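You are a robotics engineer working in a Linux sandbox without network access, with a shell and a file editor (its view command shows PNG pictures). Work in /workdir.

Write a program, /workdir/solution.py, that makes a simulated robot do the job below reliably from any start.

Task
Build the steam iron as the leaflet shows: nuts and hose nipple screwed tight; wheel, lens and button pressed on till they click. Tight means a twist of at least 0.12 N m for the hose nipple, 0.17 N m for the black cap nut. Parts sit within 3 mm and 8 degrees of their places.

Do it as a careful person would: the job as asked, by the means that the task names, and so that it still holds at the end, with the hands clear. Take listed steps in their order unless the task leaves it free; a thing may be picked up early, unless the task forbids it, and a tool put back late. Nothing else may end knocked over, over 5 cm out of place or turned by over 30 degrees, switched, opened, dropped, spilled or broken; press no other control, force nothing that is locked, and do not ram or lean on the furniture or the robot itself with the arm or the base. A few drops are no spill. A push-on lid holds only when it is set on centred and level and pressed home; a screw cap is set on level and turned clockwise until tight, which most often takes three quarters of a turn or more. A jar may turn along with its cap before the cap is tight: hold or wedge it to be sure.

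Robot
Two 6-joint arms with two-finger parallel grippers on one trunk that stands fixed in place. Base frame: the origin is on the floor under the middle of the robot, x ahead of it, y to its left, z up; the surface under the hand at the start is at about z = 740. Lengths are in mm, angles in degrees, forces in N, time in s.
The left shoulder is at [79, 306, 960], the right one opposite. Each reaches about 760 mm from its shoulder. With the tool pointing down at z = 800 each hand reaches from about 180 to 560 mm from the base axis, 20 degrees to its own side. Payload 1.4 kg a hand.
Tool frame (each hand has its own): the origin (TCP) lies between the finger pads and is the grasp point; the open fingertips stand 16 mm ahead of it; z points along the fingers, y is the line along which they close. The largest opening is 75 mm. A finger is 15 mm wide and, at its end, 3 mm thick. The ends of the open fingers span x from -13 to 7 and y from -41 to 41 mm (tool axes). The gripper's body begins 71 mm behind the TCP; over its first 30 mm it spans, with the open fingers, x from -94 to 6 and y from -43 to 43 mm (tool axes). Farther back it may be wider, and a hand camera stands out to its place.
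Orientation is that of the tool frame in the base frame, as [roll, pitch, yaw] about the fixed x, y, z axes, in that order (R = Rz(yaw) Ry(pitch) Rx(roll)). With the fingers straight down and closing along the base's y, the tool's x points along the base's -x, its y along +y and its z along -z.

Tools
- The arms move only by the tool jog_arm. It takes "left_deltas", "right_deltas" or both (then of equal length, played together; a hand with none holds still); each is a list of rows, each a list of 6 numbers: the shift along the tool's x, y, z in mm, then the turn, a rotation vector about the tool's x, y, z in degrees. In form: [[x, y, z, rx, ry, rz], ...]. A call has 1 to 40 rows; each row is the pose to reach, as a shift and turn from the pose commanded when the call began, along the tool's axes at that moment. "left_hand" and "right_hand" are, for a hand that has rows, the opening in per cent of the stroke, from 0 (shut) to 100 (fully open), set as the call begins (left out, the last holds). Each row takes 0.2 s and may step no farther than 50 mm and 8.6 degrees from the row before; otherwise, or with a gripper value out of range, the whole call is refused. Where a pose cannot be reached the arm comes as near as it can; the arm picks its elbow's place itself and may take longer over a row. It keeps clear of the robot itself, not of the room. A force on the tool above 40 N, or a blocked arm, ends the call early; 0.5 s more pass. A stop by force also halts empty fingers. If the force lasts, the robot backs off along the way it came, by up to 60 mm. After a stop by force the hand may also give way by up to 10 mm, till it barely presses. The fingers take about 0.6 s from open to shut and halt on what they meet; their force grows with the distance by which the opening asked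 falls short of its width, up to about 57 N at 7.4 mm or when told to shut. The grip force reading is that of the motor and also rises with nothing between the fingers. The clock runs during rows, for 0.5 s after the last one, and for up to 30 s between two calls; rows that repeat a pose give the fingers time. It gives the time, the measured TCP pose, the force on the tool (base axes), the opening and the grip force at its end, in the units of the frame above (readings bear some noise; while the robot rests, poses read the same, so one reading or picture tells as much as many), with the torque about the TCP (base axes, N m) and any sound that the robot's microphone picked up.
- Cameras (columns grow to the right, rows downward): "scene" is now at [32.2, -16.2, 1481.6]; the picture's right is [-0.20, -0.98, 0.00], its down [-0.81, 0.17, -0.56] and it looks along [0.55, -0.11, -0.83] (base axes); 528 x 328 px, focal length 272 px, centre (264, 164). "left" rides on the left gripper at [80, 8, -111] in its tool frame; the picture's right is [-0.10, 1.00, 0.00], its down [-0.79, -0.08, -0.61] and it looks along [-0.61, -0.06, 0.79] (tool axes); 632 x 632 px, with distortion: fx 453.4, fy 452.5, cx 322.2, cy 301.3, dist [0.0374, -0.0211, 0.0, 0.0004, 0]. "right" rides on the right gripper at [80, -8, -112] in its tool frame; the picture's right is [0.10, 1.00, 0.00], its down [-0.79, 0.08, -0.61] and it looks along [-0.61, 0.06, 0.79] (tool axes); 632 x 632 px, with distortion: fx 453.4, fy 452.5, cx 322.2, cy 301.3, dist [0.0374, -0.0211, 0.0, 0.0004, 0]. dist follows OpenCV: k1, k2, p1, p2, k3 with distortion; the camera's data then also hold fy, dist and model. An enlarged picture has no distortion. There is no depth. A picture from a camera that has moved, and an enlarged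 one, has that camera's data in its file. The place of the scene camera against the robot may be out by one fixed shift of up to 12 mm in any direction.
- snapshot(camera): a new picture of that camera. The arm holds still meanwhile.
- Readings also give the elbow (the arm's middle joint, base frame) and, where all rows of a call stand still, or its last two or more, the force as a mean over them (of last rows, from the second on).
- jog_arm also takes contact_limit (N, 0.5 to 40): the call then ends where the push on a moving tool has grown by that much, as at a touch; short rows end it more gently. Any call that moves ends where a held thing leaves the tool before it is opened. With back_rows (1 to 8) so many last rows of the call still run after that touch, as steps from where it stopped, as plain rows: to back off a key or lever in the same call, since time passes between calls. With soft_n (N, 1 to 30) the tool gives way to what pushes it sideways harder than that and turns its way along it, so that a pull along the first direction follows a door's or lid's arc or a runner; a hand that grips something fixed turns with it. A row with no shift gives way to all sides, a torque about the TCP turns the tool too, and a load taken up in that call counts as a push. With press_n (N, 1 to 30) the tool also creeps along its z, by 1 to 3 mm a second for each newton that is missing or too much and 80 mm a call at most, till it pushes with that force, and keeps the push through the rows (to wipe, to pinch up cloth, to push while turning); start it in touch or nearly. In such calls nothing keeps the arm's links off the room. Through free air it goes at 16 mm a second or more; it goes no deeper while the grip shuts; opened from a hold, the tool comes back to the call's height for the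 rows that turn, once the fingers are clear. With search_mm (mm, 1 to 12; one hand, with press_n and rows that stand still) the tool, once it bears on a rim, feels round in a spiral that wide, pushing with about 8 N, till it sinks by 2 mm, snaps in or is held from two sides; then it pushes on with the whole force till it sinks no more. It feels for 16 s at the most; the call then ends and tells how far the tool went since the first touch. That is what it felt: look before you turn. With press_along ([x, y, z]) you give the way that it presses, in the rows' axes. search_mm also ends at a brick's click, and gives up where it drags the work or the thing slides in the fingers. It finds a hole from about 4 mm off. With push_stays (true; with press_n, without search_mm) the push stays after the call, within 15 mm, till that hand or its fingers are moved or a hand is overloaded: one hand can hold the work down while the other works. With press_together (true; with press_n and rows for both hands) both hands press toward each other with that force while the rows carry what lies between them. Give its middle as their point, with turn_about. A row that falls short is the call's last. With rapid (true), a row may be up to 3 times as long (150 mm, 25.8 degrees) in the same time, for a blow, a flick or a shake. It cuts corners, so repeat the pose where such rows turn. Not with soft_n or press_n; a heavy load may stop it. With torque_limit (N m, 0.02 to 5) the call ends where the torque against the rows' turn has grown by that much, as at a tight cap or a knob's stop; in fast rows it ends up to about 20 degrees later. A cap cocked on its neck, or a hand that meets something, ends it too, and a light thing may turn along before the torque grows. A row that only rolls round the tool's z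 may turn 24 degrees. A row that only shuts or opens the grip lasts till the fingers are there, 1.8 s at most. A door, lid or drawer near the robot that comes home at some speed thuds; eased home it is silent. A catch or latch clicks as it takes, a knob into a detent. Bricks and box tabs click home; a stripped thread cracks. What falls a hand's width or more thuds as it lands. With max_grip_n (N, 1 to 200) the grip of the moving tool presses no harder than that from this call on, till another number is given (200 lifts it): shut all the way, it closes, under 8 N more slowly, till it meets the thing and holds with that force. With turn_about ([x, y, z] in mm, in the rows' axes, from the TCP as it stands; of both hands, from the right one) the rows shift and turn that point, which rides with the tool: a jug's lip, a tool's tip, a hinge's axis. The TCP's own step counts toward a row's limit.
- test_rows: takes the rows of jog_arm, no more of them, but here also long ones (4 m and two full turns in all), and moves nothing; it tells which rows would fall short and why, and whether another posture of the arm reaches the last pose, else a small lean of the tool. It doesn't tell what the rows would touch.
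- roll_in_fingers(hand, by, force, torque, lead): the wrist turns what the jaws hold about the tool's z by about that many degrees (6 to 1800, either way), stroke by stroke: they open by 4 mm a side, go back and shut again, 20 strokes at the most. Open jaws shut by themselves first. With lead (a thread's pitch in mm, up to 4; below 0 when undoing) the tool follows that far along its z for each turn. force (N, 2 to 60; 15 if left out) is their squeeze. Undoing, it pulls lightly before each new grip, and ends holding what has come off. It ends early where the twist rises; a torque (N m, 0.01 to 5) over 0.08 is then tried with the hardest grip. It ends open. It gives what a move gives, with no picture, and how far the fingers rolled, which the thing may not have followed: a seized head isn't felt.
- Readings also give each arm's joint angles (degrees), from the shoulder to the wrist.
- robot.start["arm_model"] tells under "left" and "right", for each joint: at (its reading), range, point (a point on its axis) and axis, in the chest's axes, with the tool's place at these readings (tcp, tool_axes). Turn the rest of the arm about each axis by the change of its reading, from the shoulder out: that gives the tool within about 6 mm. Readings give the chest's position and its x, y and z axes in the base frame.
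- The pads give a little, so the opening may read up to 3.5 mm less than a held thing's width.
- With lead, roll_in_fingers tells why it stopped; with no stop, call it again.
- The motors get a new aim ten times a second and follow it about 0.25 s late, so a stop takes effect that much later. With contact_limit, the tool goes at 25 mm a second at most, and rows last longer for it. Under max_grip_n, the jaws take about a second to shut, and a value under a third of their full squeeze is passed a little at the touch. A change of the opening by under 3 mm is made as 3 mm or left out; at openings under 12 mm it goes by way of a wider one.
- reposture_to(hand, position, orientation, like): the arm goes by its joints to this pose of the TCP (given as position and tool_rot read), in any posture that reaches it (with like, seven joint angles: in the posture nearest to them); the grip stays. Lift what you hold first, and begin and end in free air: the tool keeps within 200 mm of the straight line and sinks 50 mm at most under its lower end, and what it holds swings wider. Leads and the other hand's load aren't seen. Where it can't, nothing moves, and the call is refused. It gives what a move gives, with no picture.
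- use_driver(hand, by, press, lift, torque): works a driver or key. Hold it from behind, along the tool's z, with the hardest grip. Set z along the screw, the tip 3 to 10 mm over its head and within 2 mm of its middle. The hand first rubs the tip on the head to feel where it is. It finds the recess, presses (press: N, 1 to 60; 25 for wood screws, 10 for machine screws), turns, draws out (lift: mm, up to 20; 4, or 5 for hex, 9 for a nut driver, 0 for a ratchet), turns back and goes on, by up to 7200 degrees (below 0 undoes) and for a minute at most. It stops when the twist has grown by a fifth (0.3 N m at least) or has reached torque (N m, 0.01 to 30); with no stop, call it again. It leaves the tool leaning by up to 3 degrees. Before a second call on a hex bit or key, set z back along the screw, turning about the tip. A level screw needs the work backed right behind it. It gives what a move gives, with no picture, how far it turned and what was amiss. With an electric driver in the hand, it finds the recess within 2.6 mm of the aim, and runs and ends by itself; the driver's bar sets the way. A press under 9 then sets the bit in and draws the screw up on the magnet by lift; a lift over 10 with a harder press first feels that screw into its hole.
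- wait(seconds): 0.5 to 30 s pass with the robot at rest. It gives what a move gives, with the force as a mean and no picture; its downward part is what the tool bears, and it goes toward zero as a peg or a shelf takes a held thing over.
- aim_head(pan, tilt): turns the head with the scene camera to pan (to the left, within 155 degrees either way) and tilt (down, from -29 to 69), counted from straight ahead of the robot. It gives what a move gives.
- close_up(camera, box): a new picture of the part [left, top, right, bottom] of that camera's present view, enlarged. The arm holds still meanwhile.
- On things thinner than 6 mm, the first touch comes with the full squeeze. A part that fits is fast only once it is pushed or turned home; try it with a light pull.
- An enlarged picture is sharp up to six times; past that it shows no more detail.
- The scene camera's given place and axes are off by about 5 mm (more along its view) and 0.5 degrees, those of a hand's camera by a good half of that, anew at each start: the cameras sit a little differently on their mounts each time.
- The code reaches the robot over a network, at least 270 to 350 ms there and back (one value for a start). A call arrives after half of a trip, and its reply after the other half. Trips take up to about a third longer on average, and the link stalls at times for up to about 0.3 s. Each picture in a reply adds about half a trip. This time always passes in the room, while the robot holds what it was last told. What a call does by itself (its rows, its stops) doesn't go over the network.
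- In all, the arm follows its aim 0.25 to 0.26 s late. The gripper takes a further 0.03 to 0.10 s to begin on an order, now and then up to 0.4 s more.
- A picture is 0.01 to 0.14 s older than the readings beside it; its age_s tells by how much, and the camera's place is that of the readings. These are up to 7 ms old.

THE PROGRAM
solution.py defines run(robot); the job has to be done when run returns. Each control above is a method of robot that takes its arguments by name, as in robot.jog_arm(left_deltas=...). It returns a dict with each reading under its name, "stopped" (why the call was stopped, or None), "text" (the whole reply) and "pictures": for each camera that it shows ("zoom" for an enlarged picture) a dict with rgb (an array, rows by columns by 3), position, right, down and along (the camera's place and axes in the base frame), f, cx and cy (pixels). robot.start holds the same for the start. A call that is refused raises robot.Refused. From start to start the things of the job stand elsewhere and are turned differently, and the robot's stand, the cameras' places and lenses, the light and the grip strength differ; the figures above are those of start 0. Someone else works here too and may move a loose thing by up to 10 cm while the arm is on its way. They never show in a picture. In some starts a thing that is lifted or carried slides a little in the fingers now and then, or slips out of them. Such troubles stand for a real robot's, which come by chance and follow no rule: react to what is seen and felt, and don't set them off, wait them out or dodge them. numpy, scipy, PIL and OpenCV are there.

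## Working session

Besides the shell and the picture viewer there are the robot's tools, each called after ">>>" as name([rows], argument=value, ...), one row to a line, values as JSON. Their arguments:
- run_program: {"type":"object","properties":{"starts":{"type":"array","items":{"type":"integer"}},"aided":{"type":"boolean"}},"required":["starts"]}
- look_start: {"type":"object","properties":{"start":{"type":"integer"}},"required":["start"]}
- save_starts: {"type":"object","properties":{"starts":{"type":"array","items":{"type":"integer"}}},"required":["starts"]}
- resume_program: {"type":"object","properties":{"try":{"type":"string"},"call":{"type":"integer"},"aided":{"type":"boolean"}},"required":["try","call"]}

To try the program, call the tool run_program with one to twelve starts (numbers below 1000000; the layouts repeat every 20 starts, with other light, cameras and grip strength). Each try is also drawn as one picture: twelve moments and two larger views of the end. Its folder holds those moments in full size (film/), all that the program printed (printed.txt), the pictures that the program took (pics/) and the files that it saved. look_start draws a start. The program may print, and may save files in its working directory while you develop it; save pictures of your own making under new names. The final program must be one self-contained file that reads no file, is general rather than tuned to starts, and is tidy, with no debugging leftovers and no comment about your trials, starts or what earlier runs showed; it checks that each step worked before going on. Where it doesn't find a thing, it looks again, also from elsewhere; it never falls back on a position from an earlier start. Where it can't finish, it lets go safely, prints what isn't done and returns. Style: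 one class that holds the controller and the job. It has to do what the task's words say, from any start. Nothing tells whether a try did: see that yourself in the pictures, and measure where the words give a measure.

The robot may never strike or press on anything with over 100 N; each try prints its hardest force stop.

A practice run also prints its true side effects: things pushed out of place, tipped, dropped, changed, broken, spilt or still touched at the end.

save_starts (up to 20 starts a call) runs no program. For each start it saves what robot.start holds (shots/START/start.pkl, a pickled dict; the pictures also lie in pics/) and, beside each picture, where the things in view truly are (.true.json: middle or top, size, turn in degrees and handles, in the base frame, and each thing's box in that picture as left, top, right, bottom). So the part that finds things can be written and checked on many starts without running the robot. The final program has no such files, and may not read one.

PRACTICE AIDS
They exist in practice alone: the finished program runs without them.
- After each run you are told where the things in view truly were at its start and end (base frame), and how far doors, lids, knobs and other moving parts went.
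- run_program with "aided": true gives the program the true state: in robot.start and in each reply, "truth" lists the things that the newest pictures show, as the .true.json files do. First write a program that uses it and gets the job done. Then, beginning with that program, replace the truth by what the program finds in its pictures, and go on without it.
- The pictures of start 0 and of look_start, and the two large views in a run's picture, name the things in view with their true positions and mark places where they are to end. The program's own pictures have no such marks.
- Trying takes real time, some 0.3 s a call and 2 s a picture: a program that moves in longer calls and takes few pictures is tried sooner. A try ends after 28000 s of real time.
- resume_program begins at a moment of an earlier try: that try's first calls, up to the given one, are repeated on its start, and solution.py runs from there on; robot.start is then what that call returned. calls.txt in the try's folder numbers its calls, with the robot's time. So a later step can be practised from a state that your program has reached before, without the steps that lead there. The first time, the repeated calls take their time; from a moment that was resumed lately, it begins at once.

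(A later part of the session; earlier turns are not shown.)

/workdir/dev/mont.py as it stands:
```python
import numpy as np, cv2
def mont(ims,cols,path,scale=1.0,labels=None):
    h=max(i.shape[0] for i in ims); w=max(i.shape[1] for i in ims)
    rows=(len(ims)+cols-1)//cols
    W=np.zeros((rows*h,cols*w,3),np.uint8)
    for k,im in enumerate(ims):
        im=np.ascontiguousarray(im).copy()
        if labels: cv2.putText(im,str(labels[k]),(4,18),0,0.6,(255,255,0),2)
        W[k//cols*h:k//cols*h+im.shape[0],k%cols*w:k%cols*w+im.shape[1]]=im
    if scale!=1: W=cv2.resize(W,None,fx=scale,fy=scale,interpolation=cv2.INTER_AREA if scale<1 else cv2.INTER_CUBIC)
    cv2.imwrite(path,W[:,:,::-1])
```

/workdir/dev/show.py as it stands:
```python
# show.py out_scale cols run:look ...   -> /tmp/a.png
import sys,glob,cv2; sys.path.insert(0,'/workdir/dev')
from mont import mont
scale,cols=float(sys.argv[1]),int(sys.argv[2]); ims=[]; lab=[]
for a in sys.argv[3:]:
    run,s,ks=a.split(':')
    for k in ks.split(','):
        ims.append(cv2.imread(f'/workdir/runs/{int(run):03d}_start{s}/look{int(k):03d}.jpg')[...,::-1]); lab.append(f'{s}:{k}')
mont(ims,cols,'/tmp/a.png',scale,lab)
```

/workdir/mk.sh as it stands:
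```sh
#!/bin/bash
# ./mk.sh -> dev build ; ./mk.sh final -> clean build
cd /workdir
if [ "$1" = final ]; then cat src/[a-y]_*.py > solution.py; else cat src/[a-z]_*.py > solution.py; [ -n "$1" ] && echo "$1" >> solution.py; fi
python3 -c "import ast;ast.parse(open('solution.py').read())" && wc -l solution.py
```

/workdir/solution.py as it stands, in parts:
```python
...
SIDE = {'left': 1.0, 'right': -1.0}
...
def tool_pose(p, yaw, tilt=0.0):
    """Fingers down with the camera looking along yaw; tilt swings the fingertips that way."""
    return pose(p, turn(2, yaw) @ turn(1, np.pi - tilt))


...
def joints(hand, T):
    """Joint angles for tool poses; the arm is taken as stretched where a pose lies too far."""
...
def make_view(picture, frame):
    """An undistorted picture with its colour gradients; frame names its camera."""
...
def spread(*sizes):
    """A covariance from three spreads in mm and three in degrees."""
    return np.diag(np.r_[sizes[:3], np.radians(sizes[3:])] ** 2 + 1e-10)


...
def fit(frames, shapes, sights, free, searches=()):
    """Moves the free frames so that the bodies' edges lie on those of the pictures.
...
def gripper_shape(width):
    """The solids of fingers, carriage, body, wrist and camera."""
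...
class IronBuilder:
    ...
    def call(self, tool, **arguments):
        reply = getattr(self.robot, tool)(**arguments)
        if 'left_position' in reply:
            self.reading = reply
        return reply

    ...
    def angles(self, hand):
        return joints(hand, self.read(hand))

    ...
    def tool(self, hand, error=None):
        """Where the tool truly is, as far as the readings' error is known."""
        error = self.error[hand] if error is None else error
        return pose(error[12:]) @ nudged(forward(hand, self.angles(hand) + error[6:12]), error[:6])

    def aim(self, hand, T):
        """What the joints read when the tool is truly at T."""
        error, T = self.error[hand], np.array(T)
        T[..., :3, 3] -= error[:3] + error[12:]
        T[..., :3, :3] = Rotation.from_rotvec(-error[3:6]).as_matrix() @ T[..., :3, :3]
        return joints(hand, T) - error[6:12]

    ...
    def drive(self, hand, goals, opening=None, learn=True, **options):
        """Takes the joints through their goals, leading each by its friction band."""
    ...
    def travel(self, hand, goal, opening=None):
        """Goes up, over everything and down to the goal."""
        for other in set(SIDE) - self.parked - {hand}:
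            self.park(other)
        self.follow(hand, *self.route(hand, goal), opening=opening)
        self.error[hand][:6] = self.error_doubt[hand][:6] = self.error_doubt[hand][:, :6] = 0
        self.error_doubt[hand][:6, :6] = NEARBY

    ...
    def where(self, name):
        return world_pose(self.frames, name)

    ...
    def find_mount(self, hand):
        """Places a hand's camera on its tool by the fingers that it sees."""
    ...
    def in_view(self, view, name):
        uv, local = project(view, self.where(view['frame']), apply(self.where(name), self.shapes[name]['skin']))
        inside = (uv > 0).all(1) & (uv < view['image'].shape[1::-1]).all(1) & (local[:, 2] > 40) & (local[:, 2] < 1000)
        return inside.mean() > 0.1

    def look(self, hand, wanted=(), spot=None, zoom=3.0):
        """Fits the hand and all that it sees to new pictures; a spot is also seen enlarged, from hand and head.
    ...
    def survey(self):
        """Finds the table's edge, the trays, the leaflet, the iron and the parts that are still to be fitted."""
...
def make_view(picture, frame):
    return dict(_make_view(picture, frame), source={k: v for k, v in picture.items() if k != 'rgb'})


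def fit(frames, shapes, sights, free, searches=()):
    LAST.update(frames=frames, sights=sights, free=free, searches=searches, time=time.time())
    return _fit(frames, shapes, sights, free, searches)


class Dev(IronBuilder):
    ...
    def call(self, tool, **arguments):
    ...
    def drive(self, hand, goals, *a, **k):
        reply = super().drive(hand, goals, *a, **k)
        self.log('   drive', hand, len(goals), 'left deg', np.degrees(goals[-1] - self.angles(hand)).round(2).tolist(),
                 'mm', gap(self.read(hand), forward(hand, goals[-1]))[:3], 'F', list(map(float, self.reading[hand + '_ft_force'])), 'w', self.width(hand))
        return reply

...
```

```bash
cd /workdir && python3 dev/show.py 0.75 4 9:1:11,18,20,30,43,44,45,35; grep drive runs/009_start1/log.txt | awk '$1>436 && $1<493' | cut -c1-140
```

```text
 436.4 c209    drive left 24 left deg [0.07, -0.05, 0.25, -0.32, -0.22, 0.11] mm [ 0.91  0.64 -1.12] F [-4.5, 5.4, -0.7] w 14.80
 440.7 c212    drive left 4 left deg [0.08, 0.25, 0.22, -0.41, 0.22, -0.19] mm [ 0.47 -0.54 -2.35] F [-0.4, -1.5, 4.1] w 14.80
 442.7 c213    drive left 5 left deg [0.02, 0.24, -0.07, -0.15, -0.03, -0.16] mm [ 0.73 -0.46 -1.45] F [-5.2, 4.2, -0.4] w 14.80
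 444.8 c214    drive left 5 left deg [0.01, -0.01, -0.09, 0.07, -0.06, 0.02] mm [0.27 0.08 0.33] F [-4.3, 2.7, -0.1] w 14.80
 449.1 c218    drive left 2 left deg [-0.09, -0.17, 0.1, -0.06, -0.13, -0.08] mm [-0.34 -0.09  0.5 ] F [6.1, -6.6, 1.1] w 14.80
 453.7 c222    drive left 2 left deg [0.14, -0.17, 0.15, 0.05, 0.06, -0.15] mm [0.25 0.82 0.63] F [-1.3, 1.1, -4.1] w 14.80
 455.8 c223    drive left 5 left deg [0.08, 0.08, -0.16, 0.17, 0.1, 0.15] mm [0.24 0.24 0.33] F [-0.2, 0.2, -0.1] w 14.80
 457.9 c224    drive left 5 left deg [0.03, -0.12, -0.02, 0.02, -0.13, 0.07] mm [0.46 0.38 0.65] F [5.3, -4.5, -0.1] w 14.80
 460.1 c225    drive left 5 left deg [0.06, -0.23, 0.14, -0.11, -0.16, 0.04] mm [0.57 0.57 0.71] F [4.8, -4.5, 0.3] w 14.80
 462.2 c226    drive left 5 left deg [-0.07, -0.12, -0.14, 0.1, -0.29, 0.03] mm [0.28 0.08 0.93] F [4.7, -3.8, -1.2] w 14.80
 464.3 c227    drive left 5 left deg [0.05, -0.22, 0.1, -0.16, -0.09, -0.08] mm [0.71 0.05 0.85] F [5.0, -3.2, -1.6] w 14.80
 466.3 c228    drive left 5 left deg [-0.02, -0.15, -0.06, 0.0, 0.2, 0.01] mm [-0.21 -0.73  1.46] F [2.0, -2.0, -2.7] w 14.80
 470.8 c232    drive left 3 left deg [-0.02, -0.09, 0.24, -0.45, -0.04, 0.1] mm [ 0.47 -0.42 -0.64] F [3.4, -3.7, 0.6] w 14.80
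 472.9 c233    drive left 5 left deg [0.12, -0.12, 0.17, -0.39, -0.05, -0.12] mm [ 1.41 -0.08 -0.21] F [-0.9, 0.7, -0.9] w 14.80
 475.1 c234    drive left 5 left deg [0.07, 0.02, 0.03, 0.24, -0.09, 0.03] mm [-0.24  1.24 -0.24] F [-0.3, 0.2, 0.5] w 14.80
 477.2 c235    drive left 5 left deg [-0.11, 0.12, -0.23, 0.03, -0.01, -0.27] mm [ 0.09 -1.15  0.1 ] F [-1.2, 2.1, -1.4] w 14.80
 479.4 c236    drive left 5 left deg [0.05, -0.07, 0.17, -0.09, -0.15, -0.09] mm [ 0.33  0.67 -0.46] F [3.2, -2.1, 0.2] w 14.80
 481.4 c237    drive left 5 left deg [0.02, -0.0, 0.02, -0.03, -0.13, 0.07] mm [ 0.32  0.35 -0.25] F [-2.0, 1.4, -1.4] w 14.80
 483.5 c238    drive left 5 left deg [0.03, 0.07, -0.1, 0.12, 0.01, 0.05] mm [0.09 0.14 0.05] F [0.8, -0.5, -0.5] w 14.80
 488.5 c242    drive left 5 left deg [-0.08, -0.05, 0.69, -0.62, -0.09, -0.1] mm [-0.82  0.33 -2.75] F [0.8, -0.7, 4.8] w 14.80
 492.1 c243    drive left 13 left deg [-0.07, 0.02, 0.02, 0.05, -0.22, -0.07] mm [-0.23  0.37 -0.45] F [0.5, 0.1, 2.9] w 14.80
```

View /tmp/a.png

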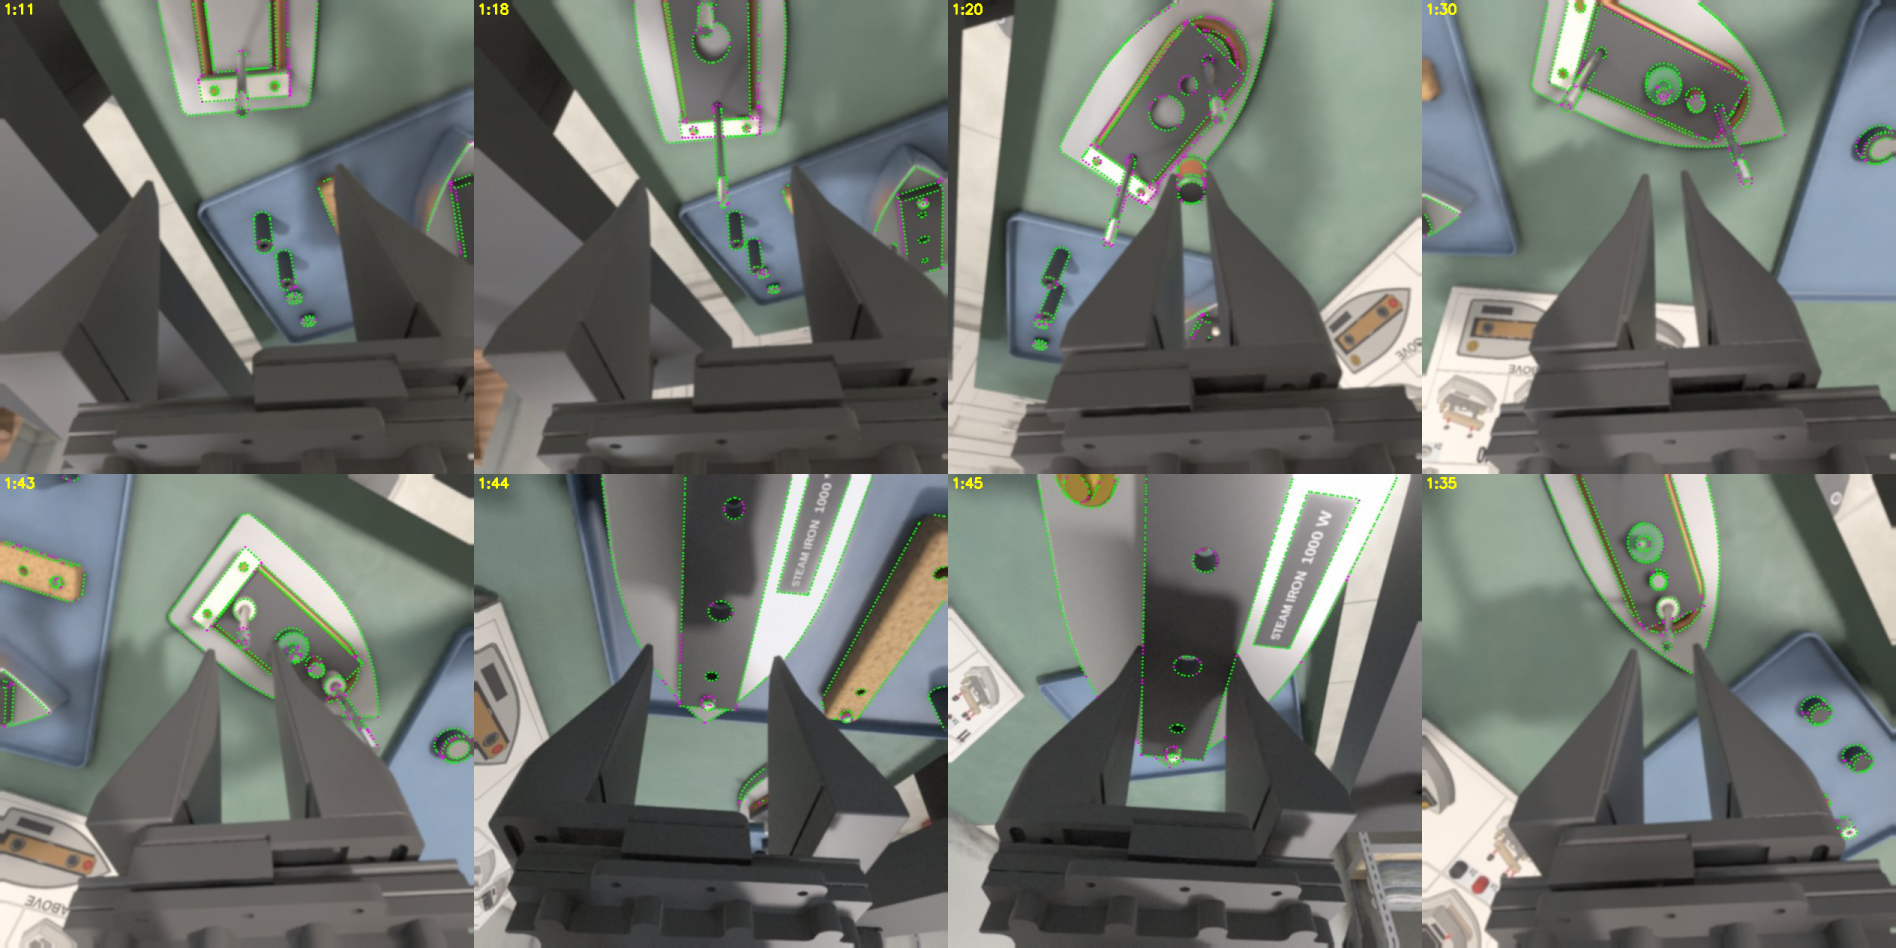

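```bash
cd /workdir && cp runs/009_start1/solution.py /tmp/keep.py && ./mk.sh "$(cat <<'EOF'


def run(robot):
    job = Dev(robot)
    for hand in SIDE:
        job.find_mount(hand)
    job.survey()
    rng = np.random.default_rng(int(job.edge[0, 3] * 10))
    data = []
    for hand, target, yaw in (('left', 'plate 0', 0), ('right', 'handle 0', -70)):
        job.travel(hand, tool_pose(job.where(target)[:3, 3] + (40, 0, 95), np.radians(yaw)), 75)
        for _ in range(2):
            job.look(hand)
        q0 = job.angles(hand)
        for k in range(26):
            q = job.angles(hand)
            step = np.radians(rng.choice([0, 0, 0.35, 0.6, 1.0], 6)) * np.where(np.abs(q - q0) > np.radians(0.7), -np.sign(q - q0), rng.choice([-1, 1], 6))
            job.drive(hand, [q + 0.5 * step, q + step, q + step])
            picture = job.call('snapshot', camera=hand)['pictures'][hand]
            view = make_view(picture, hand + ' camera')
            job.frames[hand] = (None, job.tool(hand))
            sights = [(view, name) for name in job.shapes if job.in_view(view, name)]
            frames, support, _ = fit(job.frames, {**job.shapes, hand: gripper_shape(75)}, sights, {hand: spread(2, 2, 2, .7, .7, .7)})
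            data.append((hand, step, job.angles(hand), joints(hand, job.command[hand]), job.aim(hand, frames[hand][1]), job.tool(hand), frames[hand][1]))
    pickle.dump(data, open('play.pkl', 'wb'))
EOF
)"
```

```text
1568 solution.py
```

>>> run_program(starts=[9,14,35])

```text
start 9: the program ran to its end; ended at 154 s after 123 calls; force stops 0; side effects: none; picture: runs/010_start9/film.png
truly, at the start (base frame, mm): soleplate middle [379.0, 88.0, 811.0], turned -142.0 degrees; heating element middle [474.0, 388.0, 755.0], turned -90.0 degrees; pressure plate middle [381.0, 399.0, 748.0], turned -90.0 degrees; thermostat middle [553.0, 377.0, 763.0], turned 43.0 degrees; thermal fuse middle [394.0, 281.0, 754.0], turned -90.0 degrees; steel cover middle [455.0, -246.0, 771.0], turned -90.0 degrees; cork handle middle [345.0, -221.0, 758.0], turned -90.0 degrees; white spacer middle [313.0, 446.0, 752.0], turned -90.0 degrees; handle post middle [265.0, -165.0, 766.0], turned -90.0 degrees; washer middle [252.0, -290.0, 753.0], turned -90.0 degrees; handle post middle [265.0, -225.0, 766.0], turned -90.0 degrees; washer middle [252.0, -342.0, 753.0], turned -90.0 degrees; black cap nut middle [256.0, 371.0, 753.0], turned 90.0 degrees; black cap nut middle [256.0, 296.0, 753.0], turned 90.0 degrees; thermostat wheel middle [324.0, 276.0, 751.0], turned 90.0 degrees; yellow lamp lens middle [314.0, 341.0, 750.0], turned 90.0 degrees
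truly, at the end (base frame, mm): soleplate middle [379.0, 88.0, 811.0], turned -142.0 degrees; heating element middle [474.0, 388.0, 755.0], turned -90.0 degrees; pressure plate middle [381.0, 399.0, 748.0], turned -90.0 degrees; thermostat middle [553.0, 377.0, 763.0], turned 43.0 degrees; thermal fuse middle [394.0, 281.0, 754.0], turned -90.0 degrees; steel cover middle [455.0, -246.0, 771.0], turned -90.0 degrees; cork handle middle [345.0, -221.0, 758.0], turned -90.0 degrees; white spacer middle [313.0, 446.0, 752.0], turned -90.0 degrees; handle post middle [265.0, -165.0, 766.0], turned -90.0 degrees; washer middle [252.0, -290.0, 753.0], turned -90.0 degrees; white spacer middle [258.0, 446.0, 752.0], turned -90.0 degrees; handle post middle [265.0, -225.0, 766.0], turned -90.0 degrees; washer middle [252.0, -342.0, 753.0], turned -90.0 degrees; black cap nut middle [256.0, 371.0, 753.0], turned 90.0 degrees; black cap nut middle [256.0, 296.0, 753.0], turned 90.0 degrees; thermostat wheel middle [324.0, 276.0, 751.0], turned 90.0 degrees

start 14: the program ran to its end; ended at 160 s after 127 calls; force stops 0; side effects: none; picture: runs/010_start14/film.png
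truly, at the start (base frame, mm): soleplate middle [431.0, -16.0, 811.0], turned -15.0 degrees; heating element middle [515.0, 366.0, 755.0], turned -94.0 degrees; pressure plate middle [424.0, 382.0, 748.0], turned -94.0 degrees; thermal fuse middle [428.0, 264.0, 754.0], turned -94.0 degrees; steel cover middle [501.0, -253.0, 771.0], turned -90.0 degrees; cork handle middle [390.0, -228.0, 758.0], turned -90.0 degrees; white spacer middle [359.0, 434.0, 752.0], turned -94.0 degrees; handle post middle [310.0, -173.0, 766.0], turned -90.0 degrees; washer middle [298.0, -299.0, 753.0], turned -90.0 degrees; white spacer middle [304.0, 437.0, 752.0], turned -94.0 degrees; handle post middle [310.0, -233.0, 766.0], turned -90.0 degrees; washer middle [298.0, -351.0, 753.0], turned -90.0 degrees; black cap nut middle [296.0, 363.0, 753.0], turned 86.0 degrees; black cap nut middle [291.0, 288.0, 753.0], turned 86.0 degrees; thermostat wheel middle [358.0, 264.0, 751.0], turned 86.0 degrees; yellow lamp lens middle [352.0, 329.0, 750.0], turned 86.0 degrees
truly, at the end (base frame, mm): soleplate middle [431.0, -16.0, 811.0], turned -15.0 degrees; heating element middle [515.0, 366.0, 755.0], turned -94.0 degrees; pressure plate middle [424.0, 382.0, 748.0], turned -94.0 degrees; thermostat middle [586.0, 323.0, 763.0], turned -28.0 degrees; thermal fuse middle [428.0, 264.0, 754.0], turned -94.0 degrees; steel cover middle [501.0, -253.0, 771.0], turned -90.0 degrees; cork handle middle [390.0, -228.0, 758.0], turned -90.0 degrees; white spacer middle [359.0, 434.0, 752.0], turned -94.0 degrees; handle post middle [310.0, -173.0, 766.0], turned -90.0 degrees; washer middle [298.0, -299.0, 753.0], turned -90.0 degrees; white spacer middle [304.0, 437.0, 752.0], turned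 -94.0 degrees; handle post middle [310.0, -233.0, 766.0], turned -90.0 degrees; washer middle [298.0, -351.0, 753.0], turned -90.0 degrees; black cap nut middle [296.0, 363.0, 753.0], turned 86.0 degrees; black cap nut middle [291.0, 288.0, 753.0], turned 86.0 degrees; thermostat wheel middle [358.0, 264.0, 751.0], turned 86.0 degrees

start 35: the program ran to its end; ended at 154 s after 123 calls; force stops 0; side effects: none; picture: runs/010_start35/film.png
truly, at the start (base frame, mm): soleplate middle [363.0, -16.0, 811.0], turned -65.0 degrees; heating element middle [483.0, 408.0, 755.0], turned -86.0 degrees; pressure plate middle [371.0, 391.0, 748.0], turned -85.0 degrees; thermostat middle [511.0, 250.0, 767.0], turned 85.0 degrees; thermal fuse middle [393.0, 275.0, 754.0], turned -85.0 degrees; steel cover middle [475.0, -295.0, 771.0], turned -88.0 degrees; cork handle middle [364.0, -273.0, 758.0], turned -88.0 degrees; handle post middle [283.0, -220.0, 766.0], turned -88.0 degrees; handle post middle [284.0, -280.0, 766.0], turned -88.0 degrees; black cap nut middle [248.0, 354.0, 753.0], turned 95.0 degrees; black cap nut middle [254.0, 279.0, 753.0], turned 95.0 degrees; thermostat wheel middle [323.0, 264.0, 751.0], turned 95.0 degrees; yellow lamp lens middle [308.0, 328.0, 750.0], turned 95.0 degrees; hose nipple middle [363.0, -394.0, 758.0], turned 92.0 degrees; iron cover tray middle [390.0, -302.0, 748.0], turned -88.0 degrees; iron element tray middle [367.0, 348.0, 748.0], turned -85.0 degrees
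truly, at the end (base frame, mm): soleplate middle [363.0, -16.0, 811.0], turned -65.0 degrees; heating element middle [483.0, 408.0, 755.0], turned -86.0 degrees; pressure plate middle [371.0, 391.0, 748.0], turned -85.0 degrees; thermostat middle [511.0, 250.0, 767.0], turned 85.0 degrees; thermal fuse middle [393.0, 275.0, 754.0], turned -85.0 degrees; steel cover middle [475.0, -295.0, 771.0], turned -88.0 degrees; cork handle middle [364.0, -273.0, 758.0], turned -88.0 degrees; handle post middle [283.0, -220.0, 766.0], turned -88.0 degrees; washer middle [274.0, -345.0, 753.0], turned -88.0 degrees; handle post middle [284.0, -280.0, 766.0], turned -88.0 degrees; washer middle [275.0, -397.0, 753.0], turned -88.0 degrees; black cap nut middle [248.0, 354.0, 753.0], turned 95.0 degrees; black cap nut middle [254.0, 279.0, 753.0], turned 95.0 degrees; thermostat wheel middle [323.0, 264.0, 751.0], turned 95.0 degrees; hose nipple middle [363.0, -394.0, 758.0], turned 92.0 degrees; iron cover tray middle [390.0, -302.0, 748.0], turned -88.0 degrees
```

```bash
cd /workdir && cat mk.sh && wc -l src/*.py dev/*.py && cat src/a_geom.py
```

```text
#!/bin/bash
# ./mk.sh -> dev build ; ./mk.sh final -> clean build
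cd /workdir
if [ "$1" = final ]; then cat src/[a-y]_*.py > solution.py; else cat src/[a-z]_*.py > solution.py; [ -n "$1" ] && echo "$1" >> solution.py; fi
python3 -c "import ast;ast.parse(open('solution.py').read())" && wc -l solution.py
   157 src/a_geom.py
    92 src/b_shapes.py
   250 src/c_vision.py
    28 src/d_gripper.py
    60 src/e_parts.py
   181 src/f_survey.py
   131 src/g_plan.py
   535 src/h_robot.py
   109 src/z_dev.py
    24 dev/cal_finger.py
    35 dev/cal_parts.py
    25 dev/cal_sole.py
    40 dev/calib.py
    28 dev/common.py
    45 dev/dims.py
    21 dev/finger.py
    36 dev/kin.py
    19 dev/lib.py
     6 dev/mk_maps.py
    11 dev/mont.py
    17 dev/offline.py
    23 dev/rect.py
    21 dev/replay.py
     9 dev/show.py
    28 dev/t_survey.py
  1931 total
"""Builds the steam iron with two soft arms, guided by shape models that are fitted to camera pictures."""
import functools
import itertools

import cv2
import numpy as np
from scipy.linalg import block_diag
from scipy.spatial import ConvexHull
from scipy.spatial.distance import cdist
from scipy.spatial.transform import Rotation

# ----------------------------------------------------------------------------- poses and arms (mm, radians)

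SIDE = {'left': 1.0, 'right': -1.0}
UPPER_ARM, FOREARM, FOREARM_BEND, WRIST = 264.0, 252.24, np.radians(13.76), 74.0
HAND = np.array([43.7, 0.0, 166.2])
JOINT_LOW = np.radians([-135, -75, 28, -84, -78, -114])
JOINT_HIGH = np.radians([135, 112, 165, 84, 78, 114])
UP = np.array([0.0, 0.0, 1.0])


def turn(axis, angle):
    """Rotation matrix about the x, y or z axis (0, 1, 2)."""
    i, j = (axis + 1) % 3, (axis + 2) % 3
    R = np.eye(3)
    R[i, i] = R[j, j] = np.cos(angle)
    R[j, i] = np.sin(angle)
    R[i, j] = -R[j, i]
    return R


def pose(p=(0, 0, 0), R=None):
    T = np.eye(4)
    T[:3, 3] = p
    if R is not None:
        T[:3, :3] = R
    return T


def level(p, yaw):
    return pose(p, turn(2, yaw))


def inverse(T):
    return pose(-T[:3, :3].T @ T[:3, 3], T[:3, :3].T)


def apply(T, points):
    return np.asarray(points, float) @ T[:3, :3].T + T[:3, 3]


def twist_pose(twist):
    return pose(twist[:3], Rotation.from_rotvec(twist[3:]).as_matrix())


def pose_twist(T):
    return np.r_[T[:3, 3], Rotation.from_matrix(T[:3, :3]).as_rotvec()]


def yaw_of(T):
    return np.arctan2(T[1, 0], T[0, 0])


def lean_of(T):
    return np.arccos(np.clip(T[2, 2], -1, 1))


def wrap(angle):
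    return (angle + np.pi) % (2 * np.pi) - np.pi


def unit(v):
    return v / np.maximum(np.linalg.norm(v, axis=-1, keepdims=True), 1e-12)


def tool_pose(p, yaw, tilt=0.0):
    """Fingers down with the camera looking along yaw; tilt swings the fingertips that way."""
    return pose(p, turn(2, yaw) @ turn(1, np.pi - tilt))


def arm_base(hand):
    return np.array([60.0, 300.0 * SIDE[hand], 960.1])


def bearing(hand, p):
    d = np.asarray(p)[:2] - arm_base(hand)[:2]
    return np.arctan2(d[1], d[0])


def forward(hand, q):
    links = np.array([UPPER_ARM, FOREARM, WRIST])
    pitch = np.array([q[1], q[1] + q[2] - FOREARM_BEND, q[1] + q[2] + q[3]])
    swing = turn(2, q[0])
    R = swing @ turn(1, pitch[2]) @ turn(0, q[4]) @ turn(2, q[5])
    return pose(arm_base(hand) + swing @ [20 + links @ np.sin(pitch), 0, links @ np.cos(pitch)] + R @ HAND, R)


def joints(hand, T):
    """Joint angles for tool poses; the arm is taken as stretched where a pose lies too far."""
    R = T[..., :3, :3]
    x, y, z = np.moveaxis(T[..., :3, 3] - R @ HAND - arm_base(hand), -1, 0)
    swing = np.arctan2(y, x)
    c, s = np.cos(swing)[..., None], np.sin(swing)[..., None]
    ahead, aside = c * R[..., 0, :] + s * R[..., 1, :], c * R[..., 1, :] - s * R[..., 0, :]
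    pitch = np.arctan2(ahead[..., 2], R[..., 2, 2]) % (2 * np.pi)
    r, z = np.hypot(x, y) - 20 - WRIST * np.sin(pitch), z - WRIST * np.cos(pitch)
    bend = np.arccos(np.clip((r * r + z * z - UPPER_ARM ** 2 - FOREARM ** 2) / (2 * UPPER_ARM * FOREARM), -1, 1))
    shoulder = np.arctan2(r, z) - np.arctan2(FOREARM * np.sin(bend), UPPER_ARM + FOREARM * np.cos(bend))
    elbow = bend + FOREARM_BEND
    return np.stack([swing, shoulder, elbow, pitch - shoulder - elbow,
                     -np.arcsin(np.clip(aside[..., 2], -1, 1)), np.arctan2(aside[..., 0], aside[..., 1])], -1)


def strain(q):
    """Grows from 0 as joints come near their limits, and is infinite beyond them."""
    room = np.minimum(q - JOINT_LOW, JOINT_HIGH - q) / np.radians([10, 10, 22, 10, 10, 14])
    return np.where(room < 0, np.inf, 3 * np.clip(1 - room, 0, 1) ** 2).sum(-1)


def lifted(T, height):
    return pose((0, 0, height)) @ T


def gap(A, B):
    """The shift and the turn from pose A to pose B, along the base's axes."""
    return np.r_[B[:3, 3] - A[:3, 3], Rotation.from_matrix(B[:3, :3] @ A[:3, :3].T).as_rotvec()]


def nudged(T, change):
    return pose(T[:3, 3] + change[:3], Rotation.from_rotvec(change[3:]).as_matrix() @ T[:3, :3])


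def span(change):
    """The length of a shift or, if that takes longer, of a turn."""
    return max(np.linalg.norm(change[:3]), 330 * np.linalg.norm(change[3:]))


def line(A, B):
    change = gap(A, B)
    return [nudged(A, share * change) for share in np.linspace(0, 1, int(span(change) / 8) + 2)]


def slopes(function, x):
    """How the pose that function gives shifts and turns with each of its arguments."""
    T = function(x)
    return np.array([gap(T, function(x + step)) for step in 1e-4 * np.eye(len(x))]).T / 1e-4


def paced(hand, path, speed, last):
    """Picks a joint goal for each row from a dense path: speed mm apart at most, slowing to last at the end."""
    tools = [forward(hand, q) for q in path]
    lengths = np.cumsum([0] + [span(gap(A, B)) + 1e-6 for A, B in zip(tools, tools[1:])])
    marks, step = [lengths[-1]], last
    while marks[-1] > 1.2 * step:
        marks.append(marks[-1] - step)
        step = min(1.7 * step, speed, 6 + 0.45 * marks[-1])
    return list(np.array([np.interp(marks[::-1], lengths, angles) for angles in np.transpose(path)]).T)
```

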